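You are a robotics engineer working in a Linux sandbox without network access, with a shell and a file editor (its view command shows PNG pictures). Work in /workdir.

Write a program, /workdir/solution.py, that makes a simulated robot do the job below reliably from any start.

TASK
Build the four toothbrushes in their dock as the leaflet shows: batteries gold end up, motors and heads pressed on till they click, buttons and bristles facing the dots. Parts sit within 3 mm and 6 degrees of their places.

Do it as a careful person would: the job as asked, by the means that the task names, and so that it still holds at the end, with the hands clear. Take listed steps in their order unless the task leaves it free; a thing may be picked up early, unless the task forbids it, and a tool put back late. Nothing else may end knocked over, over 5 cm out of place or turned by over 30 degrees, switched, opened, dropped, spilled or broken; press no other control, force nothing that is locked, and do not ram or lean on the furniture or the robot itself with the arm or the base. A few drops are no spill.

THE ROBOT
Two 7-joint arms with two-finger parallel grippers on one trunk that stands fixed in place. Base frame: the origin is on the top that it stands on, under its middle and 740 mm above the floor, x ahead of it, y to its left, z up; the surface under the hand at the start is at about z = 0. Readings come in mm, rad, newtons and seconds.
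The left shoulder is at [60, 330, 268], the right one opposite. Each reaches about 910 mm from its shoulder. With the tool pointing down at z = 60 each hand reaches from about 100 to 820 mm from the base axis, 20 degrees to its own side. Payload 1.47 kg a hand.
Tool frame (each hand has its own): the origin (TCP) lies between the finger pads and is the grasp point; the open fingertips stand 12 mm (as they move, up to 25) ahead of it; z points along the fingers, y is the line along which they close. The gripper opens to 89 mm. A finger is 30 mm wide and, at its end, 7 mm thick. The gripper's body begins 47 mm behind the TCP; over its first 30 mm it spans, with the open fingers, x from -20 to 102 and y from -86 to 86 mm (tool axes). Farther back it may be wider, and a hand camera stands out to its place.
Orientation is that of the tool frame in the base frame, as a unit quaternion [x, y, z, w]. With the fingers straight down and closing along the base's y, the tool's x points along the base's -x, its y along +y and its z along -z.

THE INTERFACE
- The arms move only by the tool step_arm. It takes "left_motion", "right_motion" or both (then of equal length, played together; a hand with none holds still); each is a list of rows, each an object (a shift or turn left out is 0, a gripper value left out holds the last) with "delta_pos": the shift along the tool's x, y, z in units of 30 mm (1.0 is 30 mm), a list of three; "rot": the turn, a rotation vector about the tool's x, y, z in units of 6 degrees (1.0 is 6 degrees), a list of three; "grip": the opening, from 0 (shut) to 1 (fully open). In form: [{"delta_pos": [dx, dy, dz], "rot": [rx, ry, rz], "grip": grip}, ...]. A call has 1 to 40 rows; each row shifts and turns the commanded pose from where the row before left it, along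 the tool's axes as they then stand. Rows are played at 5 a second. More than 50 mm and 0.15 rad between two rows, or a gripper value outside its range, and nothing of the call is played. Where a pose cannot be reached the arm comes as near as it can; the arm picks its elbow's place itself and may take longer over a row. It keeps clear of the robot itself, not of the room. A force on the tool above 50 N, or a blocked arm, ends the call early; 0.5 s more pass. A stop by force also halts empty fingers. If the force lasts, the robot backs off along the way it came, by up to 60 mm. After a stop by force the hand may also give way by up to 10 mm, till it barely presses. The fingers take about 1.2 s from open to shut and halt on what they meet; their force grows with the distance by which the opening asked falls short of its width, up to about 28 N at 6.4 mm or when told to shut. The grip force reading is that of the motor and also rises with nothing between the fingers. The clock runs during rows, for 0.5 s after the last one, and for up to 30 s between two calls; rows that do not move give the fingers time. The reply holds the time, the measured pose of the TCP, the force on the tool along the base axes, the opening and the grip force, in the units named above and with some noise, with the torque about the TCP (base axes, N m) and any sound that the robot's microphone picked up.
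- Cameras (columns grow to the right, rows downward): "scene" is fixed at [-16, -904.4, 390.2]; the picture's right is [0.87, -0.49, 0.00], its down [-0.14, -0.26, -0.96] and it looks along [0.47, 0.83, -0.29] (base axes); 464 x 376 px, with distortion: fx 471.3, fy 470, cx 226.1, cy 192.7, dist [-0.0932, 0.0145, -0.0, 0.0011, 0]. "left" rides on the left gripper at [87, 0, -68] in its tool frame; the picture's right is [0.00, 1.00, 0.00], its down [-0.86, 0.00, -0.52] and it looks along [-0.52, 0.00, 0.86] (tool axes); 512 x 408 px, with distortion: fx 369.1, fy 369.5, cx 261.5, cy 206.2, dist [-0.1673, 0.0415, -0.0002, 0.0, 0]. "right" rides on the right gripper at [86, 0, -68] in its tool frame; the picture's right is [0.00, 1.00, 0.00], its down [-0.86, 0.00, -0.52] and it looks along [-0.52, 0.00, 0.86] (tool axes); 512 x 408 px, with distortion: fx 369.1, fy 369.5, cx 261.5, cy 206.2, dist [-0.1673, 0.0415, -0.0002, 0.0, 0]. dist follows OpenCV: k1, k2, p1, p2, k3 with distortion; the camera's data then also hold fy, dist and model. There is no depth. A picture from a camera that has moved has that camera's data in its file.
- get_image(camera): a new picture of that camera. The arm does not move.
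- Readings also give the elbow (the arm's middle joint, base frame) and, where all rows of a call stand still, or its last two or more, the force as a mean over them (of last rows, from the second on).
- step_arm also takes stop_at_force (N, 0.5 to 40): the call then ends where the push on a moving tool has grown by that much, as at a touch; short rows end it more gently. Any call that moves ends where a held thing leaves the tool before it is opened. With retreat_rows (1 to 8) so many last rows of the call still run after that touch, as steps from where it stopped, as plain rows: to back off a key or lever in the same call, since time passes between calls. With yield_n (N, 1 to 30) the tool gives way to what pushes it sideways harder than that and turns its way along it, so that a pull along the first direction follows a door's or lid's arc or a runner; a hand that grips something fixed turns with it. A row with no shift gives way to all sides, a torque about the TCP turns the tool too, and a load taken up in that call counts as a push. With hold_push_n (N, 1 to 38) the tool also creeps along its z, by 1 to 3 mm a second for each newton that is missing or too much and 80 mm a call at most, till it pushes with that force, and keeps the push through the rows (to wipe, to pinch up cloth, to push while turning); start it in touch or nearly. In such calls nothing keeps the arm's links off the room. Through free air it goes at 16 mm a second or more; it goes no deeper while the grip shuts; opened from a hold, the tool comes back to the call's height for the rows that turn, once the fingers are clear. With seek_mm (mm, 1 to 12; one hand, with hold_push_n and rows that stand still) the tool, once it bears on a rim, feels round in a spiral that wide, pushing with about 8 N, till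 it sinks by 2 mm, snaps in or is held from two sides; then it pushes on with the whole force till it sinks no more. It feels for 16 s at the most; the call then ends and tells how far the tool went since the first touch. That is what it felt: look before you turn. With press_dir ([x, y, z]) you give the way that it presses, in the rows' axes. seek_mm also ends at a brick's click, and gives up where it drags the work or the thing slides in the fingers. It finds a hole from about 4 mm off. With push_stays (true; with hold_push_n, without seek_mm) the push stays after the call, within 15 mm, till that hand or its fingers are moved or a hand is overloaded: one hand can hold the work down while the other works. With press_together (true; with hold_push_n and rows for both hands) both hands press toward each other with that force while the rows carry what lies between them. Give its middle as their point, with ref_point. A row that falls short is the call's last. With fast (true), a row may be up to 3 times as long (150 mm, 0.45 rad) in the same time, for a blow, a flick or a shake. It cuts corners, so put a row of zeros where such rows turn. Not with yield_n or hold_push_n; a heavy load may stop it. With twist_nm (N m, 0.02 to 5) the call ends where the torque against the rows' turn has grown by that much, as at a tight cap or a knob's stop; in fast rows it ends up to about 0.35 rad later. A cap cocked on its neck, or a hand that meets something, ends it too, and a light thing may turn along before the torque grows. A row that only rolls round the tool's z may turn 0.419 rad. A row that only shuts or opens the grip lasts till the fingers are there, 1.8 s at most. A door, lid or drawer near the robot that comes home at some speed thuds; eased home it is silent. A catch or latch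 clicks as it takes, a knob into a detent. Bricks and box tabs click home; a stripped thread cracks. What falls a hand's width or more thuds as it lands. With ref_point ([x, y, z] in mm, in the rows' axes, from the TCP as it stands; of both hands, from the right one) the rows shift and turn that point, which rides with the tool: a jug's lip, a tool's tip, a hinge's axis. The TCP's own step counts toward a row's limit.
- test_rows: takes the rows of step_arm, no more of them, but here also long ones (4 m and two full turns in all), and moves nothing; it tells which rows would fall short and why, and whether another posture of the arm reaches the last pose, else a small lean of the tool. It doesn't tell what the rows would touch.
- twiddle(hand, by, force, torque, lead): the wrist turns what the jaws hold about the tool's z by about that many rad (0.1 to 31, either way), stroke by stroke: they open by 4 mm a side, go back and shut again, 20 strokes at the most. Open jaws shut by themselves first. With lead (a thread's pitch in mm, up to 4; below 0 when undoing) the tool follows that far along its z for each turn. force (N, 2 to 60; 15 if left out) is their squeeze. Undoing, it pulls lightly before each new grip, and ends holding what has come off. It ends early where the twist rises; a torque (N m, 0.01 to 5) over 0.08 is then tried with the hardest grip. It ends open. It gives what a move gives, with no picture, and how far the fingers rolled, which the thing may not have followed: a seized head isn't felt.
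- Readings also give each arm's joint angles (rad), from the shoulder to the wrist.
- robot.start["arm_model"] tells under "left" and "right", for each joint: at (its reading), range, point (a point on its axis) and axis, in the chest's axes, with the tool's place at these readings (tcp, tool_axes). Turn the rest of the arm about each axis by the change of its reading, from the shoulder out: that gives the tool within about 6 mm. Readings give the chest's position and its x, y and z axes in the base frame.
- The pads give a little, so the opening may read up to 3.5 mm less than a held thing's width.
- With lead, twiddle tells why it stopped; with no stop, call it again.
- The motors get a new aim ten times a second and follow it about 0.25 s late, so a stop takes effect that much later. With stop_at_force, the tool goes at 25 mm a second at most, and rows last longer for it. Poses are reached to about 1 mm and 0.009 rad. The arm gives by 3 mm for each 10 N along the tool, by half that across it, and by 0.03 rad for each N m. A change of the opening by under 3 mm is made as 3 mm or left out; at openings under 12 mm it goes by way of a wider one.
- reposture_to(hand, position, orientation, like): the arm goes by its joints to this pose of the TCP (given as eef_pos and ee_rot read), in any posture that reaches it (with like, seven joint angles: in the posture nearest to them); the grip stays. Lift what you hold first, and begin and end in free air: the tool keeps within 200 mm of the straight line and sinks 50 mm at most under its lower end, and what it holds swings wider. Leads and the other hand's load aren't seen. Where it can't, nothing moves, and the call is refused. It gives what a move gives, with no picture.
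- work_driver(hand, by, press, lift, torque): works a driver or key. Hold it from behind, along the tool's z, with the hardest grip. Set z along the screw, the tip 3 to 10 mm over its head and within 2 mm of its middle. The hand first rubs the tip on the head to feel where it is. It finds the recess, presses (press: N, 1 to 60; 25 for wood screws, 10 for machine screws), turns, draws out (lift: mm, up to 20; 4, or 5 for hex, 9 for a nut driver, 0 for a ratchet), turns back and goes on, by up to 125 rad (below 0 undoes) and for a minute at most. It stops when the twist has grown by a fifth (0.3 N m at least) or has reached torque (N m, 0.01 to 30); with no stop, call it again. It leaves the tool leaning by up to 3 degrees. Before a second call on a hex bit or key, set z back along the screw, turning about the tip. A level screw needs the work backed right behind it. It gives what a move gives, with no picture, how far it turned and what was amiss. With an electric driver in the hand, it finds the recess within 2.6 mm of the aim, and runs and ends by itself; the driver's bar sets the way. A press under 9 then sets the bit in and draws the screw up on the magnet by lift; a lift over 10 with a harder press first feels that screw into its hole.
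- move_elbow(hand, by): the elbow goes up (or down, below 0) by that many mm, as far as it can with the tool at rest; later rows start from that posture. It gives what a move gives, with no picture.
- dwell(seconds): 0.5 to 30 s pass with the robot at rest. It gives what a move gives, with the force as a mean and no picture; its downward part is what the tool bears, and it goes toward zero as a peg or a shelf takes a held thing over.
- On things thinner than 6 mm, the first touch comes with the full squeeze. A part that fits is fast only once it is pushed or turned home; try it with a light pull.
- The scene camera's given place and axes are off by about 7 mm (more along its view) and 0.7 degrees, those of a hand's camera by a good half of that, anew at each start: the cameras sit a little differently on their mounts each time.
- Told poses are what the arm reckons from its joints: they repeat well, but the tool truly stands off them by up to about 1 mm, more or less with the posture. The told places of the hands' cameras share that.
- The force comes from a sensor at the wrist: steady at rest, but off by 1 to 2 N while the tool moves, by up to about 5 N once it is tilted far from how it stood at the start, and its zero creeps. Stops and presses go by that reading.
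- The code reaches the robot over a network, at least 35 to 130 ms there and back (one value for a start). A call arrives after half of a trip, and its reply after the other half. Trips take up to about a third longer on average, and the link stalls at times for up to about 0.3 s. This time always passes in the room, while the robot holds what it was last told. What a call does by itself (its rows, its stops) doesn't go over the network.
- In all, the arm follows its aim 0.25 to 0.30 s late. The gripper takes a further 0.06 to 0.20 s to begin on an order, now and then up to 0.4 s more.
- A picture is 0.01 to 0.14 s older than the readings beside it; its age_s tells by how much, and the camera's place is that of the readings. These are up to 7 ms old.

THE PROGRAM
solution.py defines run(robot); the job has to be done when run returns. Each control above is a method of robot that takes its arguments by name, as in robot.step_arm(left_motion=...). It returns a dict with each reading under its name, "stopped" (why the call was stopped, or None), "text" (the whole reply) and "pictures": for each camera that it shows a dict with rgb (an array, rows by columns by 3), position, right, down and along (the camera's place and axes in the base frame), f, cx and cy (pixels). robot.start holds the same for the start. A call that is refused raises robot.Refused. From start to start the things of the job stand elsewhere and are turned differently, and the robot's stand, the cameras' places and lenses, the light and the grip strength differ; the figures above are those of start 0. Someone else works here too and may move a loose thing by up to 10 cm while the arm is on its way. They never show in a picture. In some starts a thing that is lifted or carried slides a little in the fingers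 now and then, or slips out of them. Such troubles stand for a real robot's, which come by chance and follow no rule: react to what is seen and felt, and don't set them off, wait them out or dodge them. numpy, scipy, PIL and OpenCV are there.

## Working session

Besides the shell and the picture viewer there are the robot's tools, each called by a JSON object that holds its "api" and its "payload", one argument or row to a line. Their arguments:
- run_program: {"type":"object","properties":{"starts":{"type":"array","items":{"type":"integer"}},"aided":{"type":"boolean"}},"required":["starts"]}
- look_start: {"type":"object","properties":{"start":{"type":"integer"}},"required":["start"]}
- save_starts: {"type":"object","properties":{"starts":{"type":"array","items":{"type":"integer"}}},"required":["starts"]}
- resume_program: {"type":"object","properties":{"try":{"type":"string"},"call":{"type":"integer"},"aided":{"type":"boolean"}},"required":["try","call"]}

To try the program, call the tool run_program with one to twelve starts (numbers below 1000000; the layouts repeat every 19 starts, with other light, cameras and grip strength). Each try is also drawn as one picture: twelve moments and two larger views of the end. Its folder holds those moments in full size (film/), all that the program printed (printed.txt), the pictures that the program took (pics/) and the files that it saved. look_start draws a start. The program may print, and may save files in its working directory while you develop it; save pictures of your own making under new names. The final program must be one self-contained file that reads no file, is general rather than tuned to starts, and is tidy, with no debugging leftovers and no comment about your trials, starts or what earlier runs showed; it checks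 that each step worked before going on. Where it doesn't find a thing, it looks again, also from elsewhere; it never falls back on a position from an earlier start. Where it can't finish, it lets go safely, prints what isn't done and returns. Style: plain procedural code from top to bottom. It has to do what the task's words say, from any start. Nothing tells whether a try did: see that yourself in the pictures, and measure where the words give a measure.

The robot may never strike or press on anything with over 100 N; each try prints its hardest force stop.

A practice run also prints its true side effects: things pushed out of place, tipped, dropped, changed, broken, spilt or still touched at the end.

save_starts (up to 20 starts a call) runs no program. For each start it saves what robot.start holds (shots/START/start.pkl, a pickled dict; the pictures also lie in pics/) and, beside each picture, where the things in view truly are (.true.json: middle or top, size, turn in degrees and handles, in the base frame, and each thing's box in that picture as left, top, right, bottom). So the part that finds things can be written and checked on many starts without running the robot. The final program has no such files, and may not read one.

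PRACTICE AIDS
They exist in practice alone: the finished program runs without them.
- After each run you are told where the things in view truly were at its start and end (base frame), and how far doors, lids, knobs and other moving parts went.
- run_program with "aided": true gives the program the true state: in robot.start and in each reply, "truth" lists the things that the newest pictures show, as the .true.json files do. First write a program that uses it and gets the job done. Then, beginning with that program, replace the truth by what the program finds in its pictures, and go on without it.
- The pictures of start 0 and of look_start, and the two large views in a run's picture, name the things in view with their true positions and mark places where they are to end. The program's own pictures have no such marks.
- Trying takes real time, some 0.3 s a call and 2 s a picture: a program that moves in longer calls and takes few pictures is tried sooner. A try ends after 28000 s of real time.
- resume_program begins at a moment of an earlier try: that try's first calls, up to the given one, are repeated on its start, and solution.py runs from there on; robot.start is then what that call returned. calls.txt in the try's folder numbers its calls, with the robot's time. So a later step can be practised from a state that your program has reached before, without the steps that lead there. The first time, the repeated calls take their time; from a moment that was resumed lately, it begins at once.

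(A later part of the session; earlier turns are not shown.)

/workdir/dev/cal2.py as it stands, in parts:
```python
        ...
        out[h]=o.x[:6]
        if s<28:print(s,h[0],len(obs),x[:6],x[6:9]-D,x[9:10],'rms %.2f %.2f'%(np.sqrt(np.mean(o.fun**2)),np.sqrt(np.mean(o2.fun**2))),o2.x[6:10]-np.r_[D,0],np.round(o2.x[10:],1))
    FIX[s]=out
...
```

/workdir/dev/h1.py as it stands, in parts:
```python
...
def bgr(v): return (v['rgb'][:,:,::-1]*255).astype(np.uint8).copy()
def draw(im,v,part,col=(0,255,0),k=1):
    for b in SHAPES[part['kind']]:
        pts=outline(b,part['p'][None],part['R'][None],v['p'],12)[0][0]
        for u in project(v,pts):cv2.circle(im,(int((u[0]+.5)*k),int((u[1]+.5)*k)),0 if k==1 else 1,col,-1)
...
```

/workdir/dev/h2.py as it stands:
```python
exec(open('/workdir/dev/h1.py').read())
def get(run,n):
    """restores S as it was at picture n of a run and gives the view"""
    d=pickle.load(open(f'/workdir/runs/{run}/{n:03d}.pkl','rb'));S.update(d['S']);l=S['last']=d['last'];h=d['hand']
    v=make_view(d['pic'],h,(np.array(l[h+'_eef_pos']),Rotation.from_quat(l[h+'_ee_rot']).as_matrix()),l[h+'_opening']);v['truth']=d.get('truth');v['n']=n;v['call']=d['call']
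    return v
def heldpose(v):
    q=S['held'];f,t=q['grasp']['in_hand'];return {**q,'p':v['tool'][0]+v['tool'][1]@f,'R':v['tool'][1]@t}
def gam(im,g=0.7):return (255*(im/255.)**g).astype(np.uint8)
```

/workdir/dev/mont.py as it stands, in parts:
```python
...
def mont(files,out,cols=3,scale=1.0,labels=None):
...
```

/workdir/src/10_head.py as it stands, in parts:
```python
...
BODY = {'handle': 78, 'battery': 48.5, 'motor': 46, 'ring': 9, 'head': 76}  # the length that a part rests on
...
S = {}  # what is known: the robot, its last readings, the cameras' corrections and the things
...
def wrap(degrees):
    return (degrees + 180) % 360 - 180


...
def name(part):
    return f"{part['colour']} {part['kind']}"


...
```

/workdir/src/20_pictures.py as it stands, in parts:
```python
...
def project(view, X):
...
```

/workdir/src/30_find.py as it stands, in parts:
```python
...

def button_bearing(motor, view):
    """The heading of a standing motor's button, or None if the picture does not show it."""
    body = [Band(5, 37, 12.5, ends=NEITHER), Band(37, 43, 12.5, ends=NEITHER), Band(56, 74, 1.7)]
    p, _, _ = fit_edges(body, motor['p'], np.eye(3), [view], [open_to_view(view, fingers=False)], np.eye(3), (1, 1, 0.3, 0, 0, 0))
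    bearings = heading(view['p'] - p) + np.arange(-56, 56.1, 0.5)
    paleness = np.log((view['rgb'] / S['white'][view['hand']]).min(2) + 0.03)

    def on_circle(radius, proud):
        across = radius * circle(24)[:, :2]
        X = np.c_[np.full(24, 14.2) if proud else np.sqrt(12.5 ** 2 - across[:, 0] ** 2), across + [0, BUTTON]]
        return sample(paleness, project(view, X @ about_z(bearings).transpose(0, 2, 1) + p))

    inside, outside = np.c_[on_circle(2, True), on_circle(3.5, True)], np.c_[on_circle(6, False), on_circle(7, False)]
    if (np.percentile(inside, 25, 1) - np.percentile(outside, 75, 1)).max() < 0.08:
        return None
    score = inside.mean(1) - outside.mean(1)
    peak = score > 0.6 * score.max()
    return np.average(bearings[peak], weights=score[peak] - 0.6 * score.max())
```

```bash
cd /workdir; grep -vE "refine|shows|inspect|> insert|fit_dock|seated [a-z]+ [a-z]+ \[" runs/015_start38/log.txt | sed -e 's/view//g' -e 's/  */ /g' | cut -c1-130 | sed -n 5,400p | grep -vE "fit_target|let_go" | head -150
```

```text
[93|24] > install blue handle
[119|28] pick blue handle -> (left,True) in_hand [ 0. 0. 70.3] axis [ 0. 0. -57.3] cost 0.0 R(yaw 0.0 pitch 0.0) op 24.8
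[127|29] fit_held blue handle -> 0.17 d [-0. -0.4 -0. ] T[ 0.9 -0.8 0.3] tilt 0 yaw 11.0 vs 0
[134|30] fit_held blue handle -> 0.30 d [-0. -0.5 -0. ] T[ 1. -0.2 -0.3] tilt 0 yaw 11.0 vs 0
[144|31] check_seated left blue handle -> None T[0.9 0.9 0. ] tilt 0 yaw 11.0
[144|31] > install pink handle
[170|35] pick pink handle -> (right,True) in_hand [ 0. 0. 69.9] axis [ 0. 0. -57.3] cost 0.0 R(yaw 0.0 pitch 0.0) op 24.0
[176|36] fit_held pink handle -> 0.39 d [-0. -0.2 -0. ] T[ 0.5 0.5 -0.1] tilt 1 yaw 147.0 vs 1
[183|37] fit_held pink handle -> 0.42 d [ 0. -0.2 0. ] T[ 0.3 0.8 -0.5] tilt 0 yaw 147.0 vs 0
[193|38] check_seated right pink handle -> None T[0.8 1.2 0. ] tilt 0 yaw 147.0
[193|38] > install orange handle
[220|42] pick orange handle -> (left,True) in_hand [ 0. 0. 69.9] axis [ 0. 0. -57.3] cost 0.0 R(yaw 0.0 pitch 0.0) op 24.0
[226|43] fit_held orange handle -> 0.31 d [ 0. -0.6 0. ] T[ 0. -0.3 0.8] tilt 1 yaw 145.0 vs 0
[230|44] fit_held orange handle -> 0.37 d [-0. -0.4 -0. ] T[0.9 0.2 0.6] tilt 0 yaw 145.0 vs 0
[240|45] check_seated left orange handle -> None T[0.9 1. 0. ] tilt 0 yaw 145.0
[240|45] > install teal handle
[267|49] pick teal handle -> (left,True) in_hand [ 0. 0. 70.4] axis [ 0. 0. -57.3] cost 0.0 R(yaw 0.0 pitch 0.0) op 24.0
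[274|50] fit_held teal handle -> 0.41 d [-0. -0.8 -0. ] T[-0.4 -0.6 0.4] tilt 0 yaw -176.0 vs 0
[281|51] fit_held teal handle -> 0.51 d [ 0. -0.5 0. ] T[ 0.1 -0.5 -0.5] tilt 0 yaw -176.0 vs 0
[291|52] check_seated left teal handle -> None T[-0.1 0.1 0. ] tilt 0 yaw -177.0
[291|52] > install gold battery
[314|56] pick gold battery -> (left,True) in_hand [ 0. 0. 53.] axis [ 0. 0. -57.3] cost 0.0 R(yaw 0.0 pitch 0.0) op 13.6
[319|57] fit_held gold battery -> 0.31 d [ 0. -0.5 0. ] T[ 0.3 -0.4 -0. ] tilt 0 yaw 80.0 vs 0
[322|58] fit_held gold battery -> 0.27 d [ 0. -0.6 0. ] T[ 0.1 -0.3 0.7] tilt 0 yaw 80.0 vs 0
[330|59] check_seated left gold battery -> None T[0.6 1.1 0. ] tilt 0 yaw 77.0
[330|59] > install gold battery
[356|63] pick gold battery -> (left,True) in_hand [ 0. 0. 53.1] axis [ 0. 0. -57.3] cost 0.1 R(yaw 60.0 pitch 0.0) op 14.0
[362|64] fit_held gold battery -> 0.26 d [ 0. -0.4 -0. ] T[2.1 0.2 0.3] tilt 0 yaw -150.0 vs 0
[366|65] fit_held gold battery -> 0.26 d [ 0. -0.3 0. ] T[ 1.6 -0.5 -0.1] tilt 0 yaw -150.0 vs 0
[372|66] check_seated left gold battery -> None T[0.7 0.2 0. ] tilt 0 yaw -144.0
[372|66] > install gold battery
[395|70] pick gold battery -> (left,True) in_hand [ 0. 0. 53.8] axis [ 0. 0. -57.3] cost 0.0 R(yaw 0.0 pitch 0.0) op 14.0
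[401|71] fit_held gold battery -> 0.32 d [ 0. -0.3 0. ] T[ 1. -0.4 -0. ] tilt 1 yaw -45.0 vs 0
[408|72] fit_held gold battery -> 0.31 d [-0. -0.1 -0. ] T[ 0.3 -0.3 -0. ] tilt 0 yaw -45.0 vs 0
[417|73] check_seated left gold battery -> None T[0.6 0.9 0. ] tilt 0 yaw -46.0
[417|73] > install gold battery
[440|77] pick gold battery -> (left,True) in_hand [ 0. 0. 52.6] axis [ 0. 0. -57.3] cost 0.0 R(yaw 0.0 pitch 0.0) op 14.0
[446|78] fit_held gold battery -> 0.37 d [-0. -0.5 -0. ] T[ 0.1 0.2 -0.1] tilt 0 yaw -119.0 vs 0
[453|79] fit_held gold battery -> 0.32 d [-0. -0.4 -0. ] T[-0.2 -0.2 0. ] tilt 0 yaw -119.0 vs 0
[459|80] check_seated left gold battery -> None T[0.7 0.1 0. ] tilt 0 yaw -126.0
[459|80] > install blue motor
[488|84] pick blue motor -> (right,True) in_hand [31.1 -0. 39.9] axis [-48.8 0. -30. ] cost 5.8 R(yaw 48.3 pitch 30.0) op 24.4
[495|85] fit_held blue motor -> 0.49 d [-0. -0.2 -0. ] T[-1.2 0.3 1.1] tilt 2 yaw 169.0 vs 0
[502|86] fit_held blue motor -> 0.41 d [-0. -0.3 -0. ] T[-1.4 0.8 1.7] tilt 2 yaw 169.0 vs 0
[508|86] stop [311.4, 59.1, 156.3] [-0.2, 1.0, 1.5] []
[515|87] check_seated right blue motor -> None T[-0.3 0.7 1. ] tilt 0 yaw 169.0
[515|87] > click_motor right blue motor
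[525|88] button_bearing blue motor -> -231.34 
[536|89] button_bearing blue motor -> None 
[546|90] button_bearing blue motor -> None 
[553|91] button_bearing blue motor -> None 
[561|92] button_bearing blue motor -> -156.62 
[572|93] button_bearing blue motor -> -178.92 
[575|94] button_bearing blue motor -> -179.02 
[578|94] sound [331.7, 62.6, 151.2] [-1.3, -1.9, 22.5] None ['heard: snap']
[578|94] press_home right 152.89 -> True 
[580|95] button_bearing blue motor -> None 
[584|96] button_bearing blue motor -> -178.29 
[587|97] button_bearing blue motor -> -167.06 
[590|98] button_bearing blue motor -> 181.36 
[592|98] > install pink motor
[612|102] TROUBLE pick the pink motor is not where it was
[612|102] TROUBLE install the pink motor is not where it was
[612|102] > install orange motor
[641|106] pick orange motor -> (right,True) in_hand [31.4 0. 39.3] axis [-49.5 -0. -28.9] cost 6.2 R(yaw -131.6 pitch 30.0) op 24.
[642|106] REFUSED reposture_to it found no way there; nothing moved [0.35, 0.06, -0.16, 2.2, -2.5, -0.54, 2.0] [0.82, -0.17, -0.08
[643|106] REFUSED reposture_to it found no way there; nothing moved [0.38, 0.02, -0.16, 2.12, -2.62, -0.62, 2.15] [0.83, -0.21, -0
[644|106] REFUSED reposture_to it found no way there; nothing moved [0.39, -0.01, -0.14, 2.04, -2.7, -0.71, 2.27] [0.84, -0.28, -0
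[645|106] REFUSED reposture_to it found no way there; nothing moved [0.39, -0.03, -0.13, 1.96, -2.76, -0.8, 2.35] [0.69, -0.23, -0
[647|106] REFUSED reposture_to it found no way there; nothing moved [0.72, -0.24, -0.08, 2.1, -2.41, -0.22, 1.36] [0.99, -0.46, -0
[647|106] REFUSED reposture_to it found no way there; nothing moved [0.72, -0.24, -0.08, 2.1, -2.41, -0.22, 1.36] [1.01, -0.47, -0
[647|106] REFUSED reposture_to it found no way there; nothing moved [0.72, -0.24, -0.08, 2.1, -2.41, -0.22, 1.36] [1.01, -0.48, -0
[648|106] REFUSED reposture_to it found no way there; nothing moved [0.44, -0.24, 0.18, 2.01, -2.44, -0.32, 1.43] [0.87, -0.48, 0.
[649|106] REFUSED reposture_to it found no way there; nothing moved [0.24, -0.24, 0.36, 1.88, -2.52, -0.43, 1.56] [0.77, -0.48, 0.
[649|106] REFUSED reposture_to it found no way there; nothing moved [0.24, -0.24, 0.36, 1.88, -2.52, -0.43, 1.56] [0.8, -0.22, 0.1
[649|106] REFUSED reposture_to it found no way there; nothing moved [0.24, -0.24, 0.36, 1.88, -2.52, -0.43, 1.56] [0.8, -0.22, 0.1
[649|106] REFUSED reposture_to it found no way there; nothing moved [0.24, -0.24, 0.36, 1.88, -2.52, -0.43, 1.56] [0.8, -0.22, 0.1
[649|106] REFUSED reposture_to it found no way there; nothing moved [0.24, -0.24, 0.36, 1.88, -2.52, -0.43, 1.56] [0.8, -0.24, 0.1
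[649|106] REFUSED reposture_to it found no way there; nothing moved [0.24, -0.24, 0.36, 1.88, -2.52, -0.43, 1.56] [0.8, -0.28, 0.1
[649|106] REFUSED reposture_to it found no way there; nothing moved [0.24, -0.24, 0.36, 1.88, -2.52, -0.43, 1.56] [0.8, -0.32, 0.1
[656|107] fit_held orange motor -> 0.38 d [ 0. -0.3 0. ] T? vs 0
[663|108] fit_held orange motor -> 0.34 d [ 0. -0.3 0. ] T? vs 0
[669|108] stop [310.0, -55.9, 157.5] [0.0, 1.4, 2.1] []
[675|108] stop [310.3, -55.6, 157.6] [-0.1, 1.1, 1.5] []
[682|108] stop [310.1, -54.0, 157.4] [-0.2, 1.2, 2.3] []
[689|108] stop [309.4, -55.4, 157.8] [0.3, 1.0, 2.0] []
[696|108] stop [308.4, -56.0, 157.7] [0.3, 0.9, 2.1] []
[703|108] stop [310.3, -55.3, 157.4] [0.1, 0.9, 2.4] []
[710|108] stop [311.3, -54.8, 146.6] [0.5, 1.1, 2.2] []
[714|109] check_seated right orange motor -> None T?
[714|109] > click_motor right orange motor
[727|110] button_bearing orange motor -> -171.46 
[736|111] button_bearing orange motor -> -163.99 
[743|112] button_bearing orange motor -> None 
[751|113] button_bearing orange motor -> None 
[758|114] button_bearing orange motor -> None 
[765|115] button_bearing orange motor -> -217.58 
[772|116] button_bearing orange motor -> -185.96 
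[775|117] button_bearing orange motor -> -186.26 
[778|117] sound [333.0, -57.2, 151.0] [-1.2, -2.6, 24.0] None ['heard: snap']
[778|117] press_home right 152.89 -> True 
[780|118] button_bearing orange motor -> -184.75 
[784|119] button_bearing orange motor -> -178.87 
[787|120] button_bearing orange motor -> -169.75 
[790|121] button_bearing orange motor -> 180.44 
[792|121] > install teal motor
[819|125] pick teal motor -> (right,False) in_hand [-17.6 0. 31.1] axis [ 49.5 -0. -28.8] cost 7.9 R(yaw 144.0 pitch -30.0) op 24.
[819|125] > set_down right teal motor
[821|126] fit_held teal motor -> 0.47 d [-0.1 0.5 -0. ] T? vs 90
[852|130] pick teal motor -> (right,True) in_hand [ 0. 0. 52.2] axis [ 0. 0. -57.3] cost 1.0 R(yaw 0.0 pitch 0.0) op 24.4
[857|131] fit_held teal motor -> 0.31 d [ 0. -0.2 0. ] T? vs 0
[860|132] fit_held teal motor -> 0.32 d [ 0. -0.2 0. ] T? vs 0
[866|133] check_seated right teal motor -> None T?
[866|133] > click_motor right teal motor
[878|134] button_bearing teal motor -> None 
[889|135] button_bearing teal motor -> -124.72 
[900|136] button_bearing teal motor -> None 
[911|137] button_bearing teal motor -> -200.91 
[922|138] button_bearing teal motor -> -201.04 
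[932|139] button_bearing teal motor -> -189.87 
[941|140] button_bearing teal motor -> -179.96 
[944|141] button_bearing teal motor -> -179.96 
[947|141] sound [333.9, -118.0, 151.4] [-2.7, -1.2, 28.1] None ['heard: snap']
[947|141] press_home right 152.89 -> True 
[949|142] button_bearing teal motor -> 225.38 
[953|143] button_bearing teal motor -> -179.78 
[956|144] button_bearing teal motor -> -179.00 
[959|145] button_bearing teal motor -> -179.98 
[961|145] > install pink motor
[988|149] pick pink motor -> (right,False) in_hand [-42.6 -0. 10.4] axis [56.8 0. 7.5] cost 2.0 R(yaw -25.4 pitch 7.5) op 24.4
[988|149] > set_down right pink motor
[990|150] fit_held pink motor -> 0.27 d [-0. -0.1 0. ] T[-0. 0.6 0.2] tilt 90 yaw -115.0 vs 90
[1028|154] pick pink motor -> (right,True) in_hand [31.4 0. 39.3] axis [-49.6 -0. -28.7] cost 5.9 R(yaw 0.1 pitch 30.0) op 24.4
[1035|155] fit_held pink motor -> 0.54 d [ 0. -0.1 0. ] T[-0.6 0.6 1. ] tilt 1 yaw 170.0 vs 0
[1038|156] fit_held pink motor -> 0.51 d [-0. 0.2 0. ] T[-0.5 0.3 1.5] tilt 1 yaw 170.0 vs 0
[1048|157] check_seated right pink motor -> None T[-0.5 1.2 1. ] tilt 0 yaw 170.0
[1048|157] > click_motor right pink motor
[1062|158] button_bearing pink motor -> None 
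[1073|159] button_bearing pink motor -> None 
[1081|160] button_bearing pink motor -> None 
[1088|161] button_bearing pink motor -> -205.48 
[1099|162] button_bearing pink motor -> -179.39 
[1102|163] button_bearing pink motor -> -179.45 
[1105|163] sound [333.0, 2.7, 151.8] [-1.0, -1.8, 25.7] None ['heard: snap']
[1105|163] press_home right 152.89 -> True 
[1107|164] button_bearing pink motor -> None 
[1111|165] button_bearing pink motor -> -180.49 
[1114|166] button_bearing pink motor -> -172.47 
[1117|167] button_bearing pink motor -> 178.68 
[1119|167] > install yellow ring
```

View /workdir/runs/015_start38/film.png

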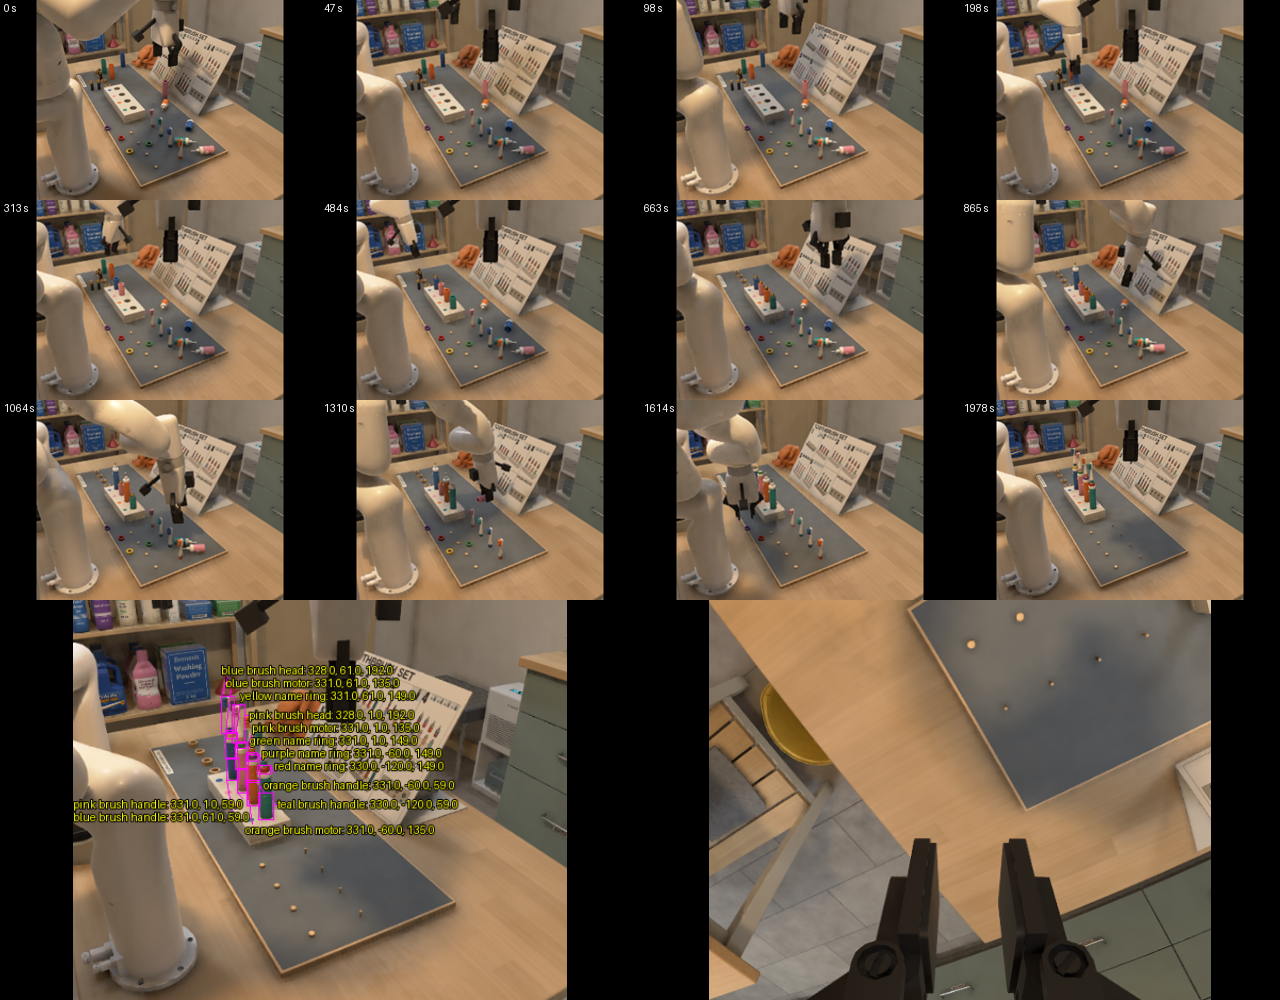

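```bash
cd /workdir && export OMP_NUM_THREADS=1 OPENBLAS_NUM_THREADS=1; awk '/> install yellow ring/{f=1} f' runs/015_start38/log.txt | grep -vE "refine|shows|inspect|> insert|fit_dock|fit_target|let_go|fit_held|seated [a-z]+ [a-z]+ \[" | sed -e 's/view//g' -e 's/  */ /g' | cut -c1-130; cat > dev/q5.py <<'E'
exec(open('/workdir/dev/h2.py').read())
ims=[];L=[]
for n in map(int,sys.argv[2:]):
    v=get(sys.argv[1],n);im=gam(bgr(v),0.8)
    m=min([q for q in S['parts'] if q['kind']=='motor' and q['state']=='docked'],key=lambda q:np.linalg.norm((q['p']-v['tool'][0])[:2]))
    t=[t for t in v['truth'] if t['name']==m['colour']+' brush motor']
    b=button_bearing(m,v)
    ims.append(im[180:400,180:340]);L.append('%d %s T%s'%(n,b and '%.0f'%wrap(b-180),t and '%.0f'%wrap(t[0]['yaw']+90)))
mont(ims,'v/a.png',8,1.4,L)
E
python3 dev/q5.py 015_start38 88 92 93 94 95 96 97 98 110 111 115 116 117 118 119 120 121 161 162 163 164 165 166 167
```

```text
[1119|167] > install yellow ring
[1146|171] pick yellow ring -> (right,True) in_hand [-5.1 0. 28.2] axis [ 14.8 0. -55.3] cost 1.7 R(yaw 0.0 pitch 15.0) op 20.4
[1166|174] check_seated right yellow ring -> None T[1. 1.2 0.5] tilt 0 yaw 174.0
[1166|174] > install green ring
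[1195|178] pick green ring -> (right,True) in_hand [ 0. 0. 25.5] axis [ 0. 0. -57.3] cost 0.4 R(yaw -15.0 pitch 0.0) op 20.8
[1213|181] check_seated right green ring -> None T[0.5 0.5 0.5] tilt 0 yaw 109.0
[1213|181] > install purple ring
[1214|181] REFUSED reposture_to it found no way there; nothing moved [0.47, -0.84, 0.54, 2.61, 0.49, 1.24, -2.58] [0.14, -1.53, 1.
[1214|181] REFUSED reposture_to it found no way there; nothing moved [0.47, -0.84, 0.54, 2.61, 0.49, 1.24, -2.58] [0.14, -1.53, 1.
[1244|185] pick purple ring -> (right,True) in_hand [ 0. 0. 25.1] axis [ 0. 0. -57.3] cost 0.5 R(yaw 75.0 pitch 0.0) op 20.0
[1266|188] check_seated right purple ring -> None T[1.5 0.9 0.5] tilt 0 yaw 89.0
[1266|188] > install red ring
[1283|191] REFUSED reposture_to it found no way there; nothing moved [0.39, -1.27, 0.02, 2.88, 0.08, 1.58, 0.01] [1.06, -1.49, -0.
[1283|191] REFUSED reposture_to it found no way there; nothing moved [0.39, -1.27, 0.02, 2.88, 0.08, 1.58, 0.01] [1.09, -1.46, -0.
[1295|192] pick red ring -> (right,True) in_hand [ 0. 0. 25.4] axis [ 0. 0. -57.3] cost 0.3 R(yaw 0.0 pitch 0.0) op 20.8
[1318|195] check_seated right red ring -> None T[0.5 1.3 0.5] tilt 0 yaw 23.0
[1318|195] > install blue head
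[1344|199] pick blue head -> (right,True) in_hand [ 0. 0. 60.] axis [ 0. 0. -57.3] cost 0.4 R(yaw -5.2 pitch 0.0) op 12.0
[1362|201] stop [329.8, 60.5, 225.7] [0.3, 1.1, 2.0] []
[1363|201] sound [330.8, 61.3, 213.6] [-0.4, 0.6, 12.9] None ['heard: snap']
[1363|201] press_home right 213.95 -> True 
[1367|202] check_seated right blue head -> None T[0.2 1. 0. ] tilt 0 yaw -86.0
[1367|202] > install pink head
[1389|206] pick pink head -> (right,True) in_hand [ 0. 0. 58.5] axis [ 0. 0. -57.3] cost 0.4 R(yaw -1.9 pitch 0.0) op 11.6
[1404|208] stop [330.2, -0.0, 224.2] [0.6, 1.3, 2.0] []
[1405|208] sound [330.9, 1.7, 212.3] [0.6, 0.5, 13.6] None ['heard: snap']
[1405|208] press_home right 212.47 -> True 
[1409|209] check_seated right pink head -> None T[0.6 0.7 0. ] tilt 0 yaw -88.0
[1409|209] > install orange head
[1436|213] pick orange head -> (right,True) in_hand [ 0. 0. 59.1] axis [ 0. 0. -57.3] cost 0.4 R(yaw -2.1 pitch 0.0) op 11.6
[1451|215] stop [330.3, -60.0, 225.4] [0.9, 0.9, 1.9] []
[1452|215] sound [331.4, -58.9, 213.0] [0.5, 0.8, 13.4] None ['heard: snap']
[1452|215] press_home right 213.14 -> True 
[1456|216] check_seated right orange head -> None T?
[1456|216] > install teal head
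[1479|220] pick teal head -> (right,True) in_hand [ 0. 0. 59.2] axis [ 0. 0. -57.3] cost 0.4 R(yaw -4.3 pitch 0.0) op 12.0
[1493|222] stop [328.9, -120.7, 226.0] [0.9, 1.1, 2.5] []
[1494|222] sound [329.8, -119.4, 212.8] [1.0, 0.8, 13.7] None ['heard: snap']
[1494|222] press_home right 213.16 -> True 
[1498|223] check_seated right teal head -> None T?
[1500|223] END real 1127 cpu 117 sim 1978
```

View /workdir/v/a.png

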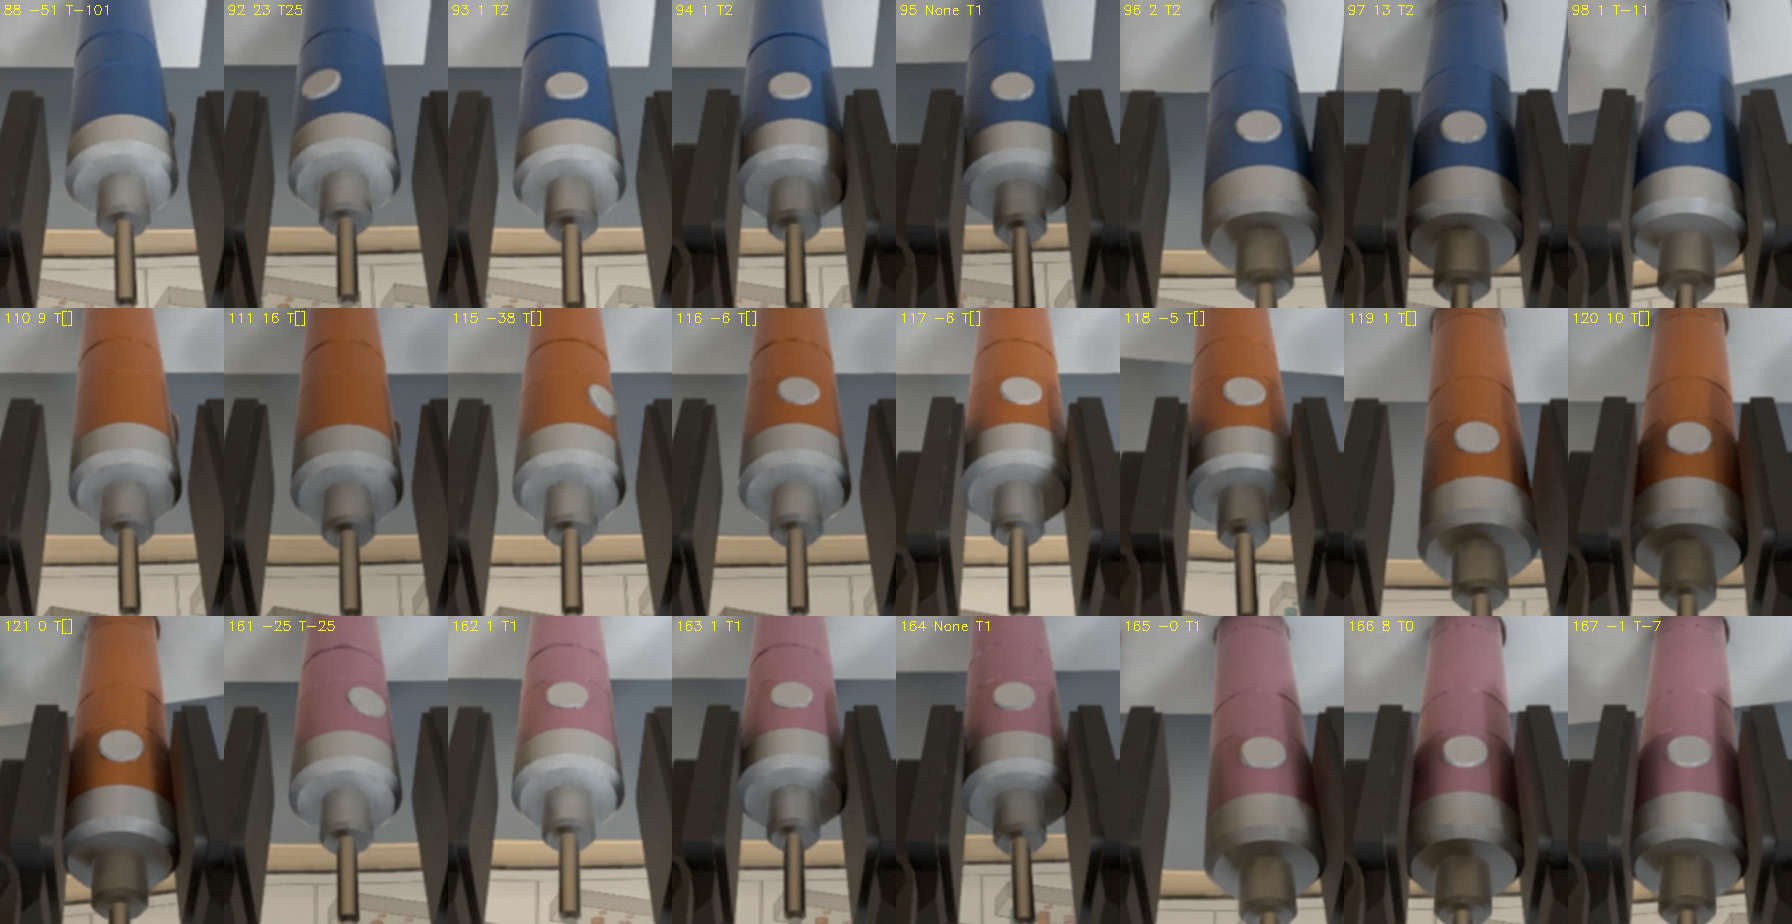

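```bash
cd /workdir && export OMP_NUM_THREADS=1 OPENBLAS_NUM_THREADS=1; cat > dev/q6.py <<'E'
exec(open('/workdir/dev/h2.py').read())
import inspect as I
src=open('/workdir/src/30_find.py').read();src=src[src.index('def button_bearing'):]
src=src.replace("    if (np.perc","    S['dbg']=(np.percentile(inside, 25, 1) - np.percentile(outside, 75, 1)).max(),(inside.mean(1)-outside.mean(1)).max(),p-motor['p']\n    if (np.perc")
exec(src)
for n in map(int,sys.argv[2:]):
    v=get(sys.argv[1],n)
    m=min([q for q in S['parts'] if q['kind']=='motor' and q['state']=='docked'],key=lambda q:np.linalg.norm((q['p']-v['tool'][0])[:2]))
    t=[t for t in v['truth'] if t['name']==m['colour']+' brush motor']
    b=button_bearing(m,v)
    print(n,m['colour'],b and '%.0f'%wrap(b-180),t and '%.0f'%wrap(t[0]['yaw']+90),'%.2f %.2f'%S['dbg'][:2],S['dbg'][2])
E
python3 dev/q6.py 015_start38 88 89 92 93 96 110 111 112 115 116 119 134 135 136 137 138 139 140 143 158 159 160 161 162 165; grep -A4 "^\[592" runs/015_start38/log.txt | cut -c1-150; cat > dev/q7.py <<'E'
exec(open('/workdir/dev/h2.py').read())
ims=[];L=[]
for a in sys.argv[2:]:
    r,n=a.split(':');r=glob.glob(f'/workdir/runs/*{r}')[-1].split('/')[-1]
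    v=get(r,int(n));im=gam(bgr(v),0.85)
    for q in S['parts']:
        if q['state'] in('loose','docked') and ((q['p']-v['p'])@v['R'][:,2])>20:draw(im,v,q)
    if S['held']:draw(im,v,heldpose(v),(0,255,255))
    ims.append(im);L.append(a)
c=int(sys.argv[1]);mont(ims,'v/a.png',c,min(1.1,3.0/c),L)
E
python3 dev/q7.py 3 015_start38:99 015_start38:102 015_start38:149
```

```text
88 blue -51 -101 0.15 0.36 [-0.53  0.   -0.04]
89 blue None -50 -0.02 0.41 [-0.91  0.01 -0.07]
92 blue 23 25 0.24 0.51 [-1.07 -0.59 -0.08]
93 blue 1 2 0.70 0.76 [-0.25 -0.36 -0.02]
96 blue 2 2 0.82 0.83 [-1.25  0.44 -0.12]
110 orange 9 [] 0.20 0.35 [-0.7   0.3  -0.07]
111 orange 16 [] 0.20 0.38 [-0.68  0.05 -0.07]
112 orange None [] -0.04 0.36 [-0.69  0.19 -0.08]
115 orange -38 [] 0.10 0.55 [-0.55 -0.07 -0.07]
116 orange -6 [] 0.67 0.81 [-0.65  0.28 -0.07]
119 orange 1 [] 0.88 0.94 [-1.42 -0.04 -0.15]
134 teal None [] -0.04 0.52 [-0.45  0.18 -0.06]
135 teal 55 [] 0.14 0.61 [-0.61  0.28 -0.06]
136 teal None [] 0.06 0.41 [-0.22  0.23 -0.04]
137 teal -21 [] 0.09 0.50 [-0.12  0.16 -0.03]
138 teal -21 [] 0.19 0.60 [-0.69  0.61 -0.08]
139 teal -10 [] 0.60 0.81 [-0.37  0.19 -0.07]
140 teal 0 [] 0.81 0.88 [-0.44  0.14 -0.07]
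143 teal 0 [] 0.97 0.96 [-1.56  1.24 -0.16]
158 pink None -100 0.01 0.05 [-1.01  0.24 -0.06]
159 pink None 165 0.01 0.04 [-0.87  0.2  -0.06]
160 pink None 70 0.00 0.17 [-0.59 -0.39 -0.05]
161 pink -25 -25 0.20 0.30 [-0.56 -0.19 -0.04]
162 pink 1 1 0.26 0.37 [-0.79 -0.22 -0.05]
165 pink -0 1 0.36 0.53 [-1.12  0.74 -0.12]
[592|98] > install pink motor
[592|98]  > inspect pink motor
[604|101]   refine pink motor (view,view,view) -> None score 0.59 mid [ 446.3 -426.8   23.5] tilt 90 head 158 T[-0.3  1.5  0.5] tilt 90 yaw -112.0
[612|102]   refine pink motor (view) 1 -> None score 0.59 mid [ 446.3 -426.9   23.5] tilt 90 head 157 T[-19.4  25.5   0.5] tilt 90 yaw -115.0 OFF
[612|102]   shows pink motor (view) -> -0.00 
[612|102]   TROUBLE pick the pink motor is not where it was
```

View /workdir/v/a.png

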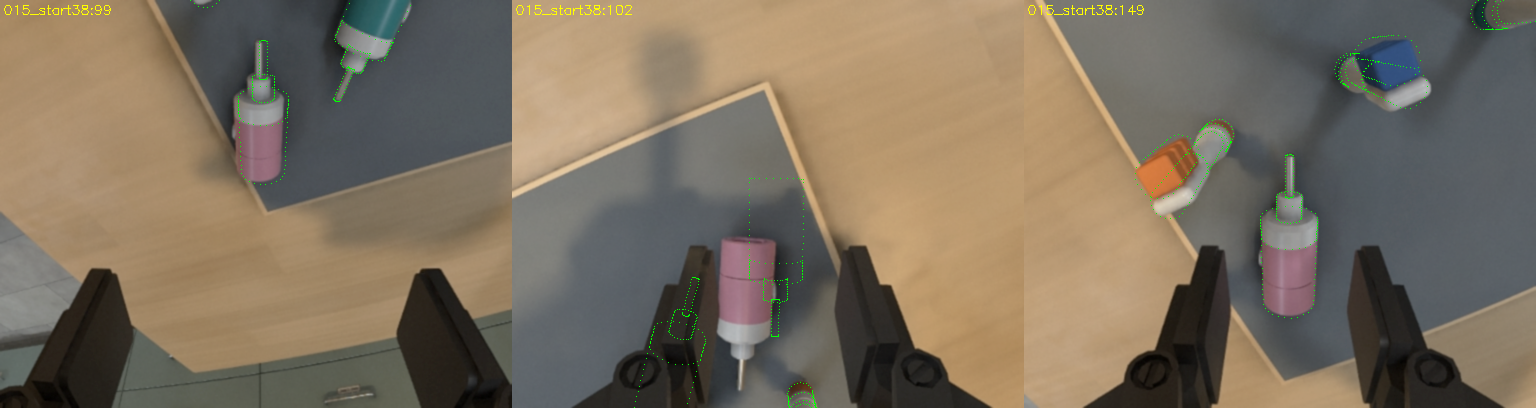

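```bash
cd /workdir && export OMP_NUM_THREADS=1 OPENBLAS_NUM_THREADS=1; grep -E "refine [a-z]+ head" runs/015_start38/log.txt | cut -c1-150; cat > dev/q8.py <<'E'
exec(open('/workdir/dev/h2.py').read())
ims=[];L=[]
for a in sys.argv[2:]:
    r,n,*c=a.split(':');r=glob.glob(f'/workdir/runs/*{r}')[-1].split('/')[-1]
    v=get(r,int(n));im=gam(bgr(v),0.75)
    q=heldpose(v) if S['held'] else [q for q in S['parts'] if name(q)==c[0].replace('_',' ')][0]
    u=project(v,q['p']+q['R'][:,2]*BODY[q['kind']]*0.6).astype(int)
    im=cv2.copyMakeBorder(im,150,150,150,150,0)[u[1]+150-110:u[1]+150+110,u[0]+150-55:u[0]+150+55]
    ims.append(im);L.append(n)
c=int(sys.argv[1]);mont(ims,'v/a.png',c,2.2,L)
E
python3 dev/q8.py 7 015_start38:196:blue_head 015_start38:197:blue_head 015_start38:198:blue_head 015_start38:199:blue_head 015_start38:200 015_start38:201 015_start38:202:blue_head  015_start38:203:pink_head 015_start38:204:pink_head 015_start38:205:pink_head 015_start38:206:pink_head 015_start38:207 015_start38:208 015_start38:209:pink_head
```

```text
[1329|198]   refine blue head (view,view,view) -> None score 0.38 mid [ 361.7 -344.9   50. ] tilt 0 head 175 T[ 0.3  0.7 -0. ] tilt 0 yaw -90.0
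[1336|199]   refine blue head (view) 1 -> None score 0.38 mid [ 361.6 -344.6   50. ] tilt 0 head 177 T[ 0.4  0.5 -0. ] tilt 0 yaw -90.0
[1379|205]   refine pink head (view,view,view) -> None score 0.36 mid [ 361.4 -220.9   50. ] tilt 0 head 178 T[ 0.6  0.8 -0. ] tilt 0 yaw -90.0
[1385|206]   refine pink head (view) 1 -> None score 0.36 mid [ 361.8 -220.7   50. ] tilt 0 head 177 T[ 0.2  0.6 -0. ] tilt 0 yaw -90.0
[1422|212]   refine orange head (view,view,view) -> None score 0.41 mid [ 361.4 -406.7   50.1] tilt 0 head 178 T?
[1428|213]   refine orange head (view) 1 -> None score 0.41 mid [ 361.7 -406.5   50.1] tilt 0 head 177 T?
[1468|219]   refine teal head (view,view,view) -> None score 0.36 mid [ 361.6 -282.7   50. ] tilt 0 head 176 T?
[1474|220]   refine teal head (view) 1 -> None score 0.36 mid [ 361.9 -282.6   50. ] tilt 0 head 177 T?
```

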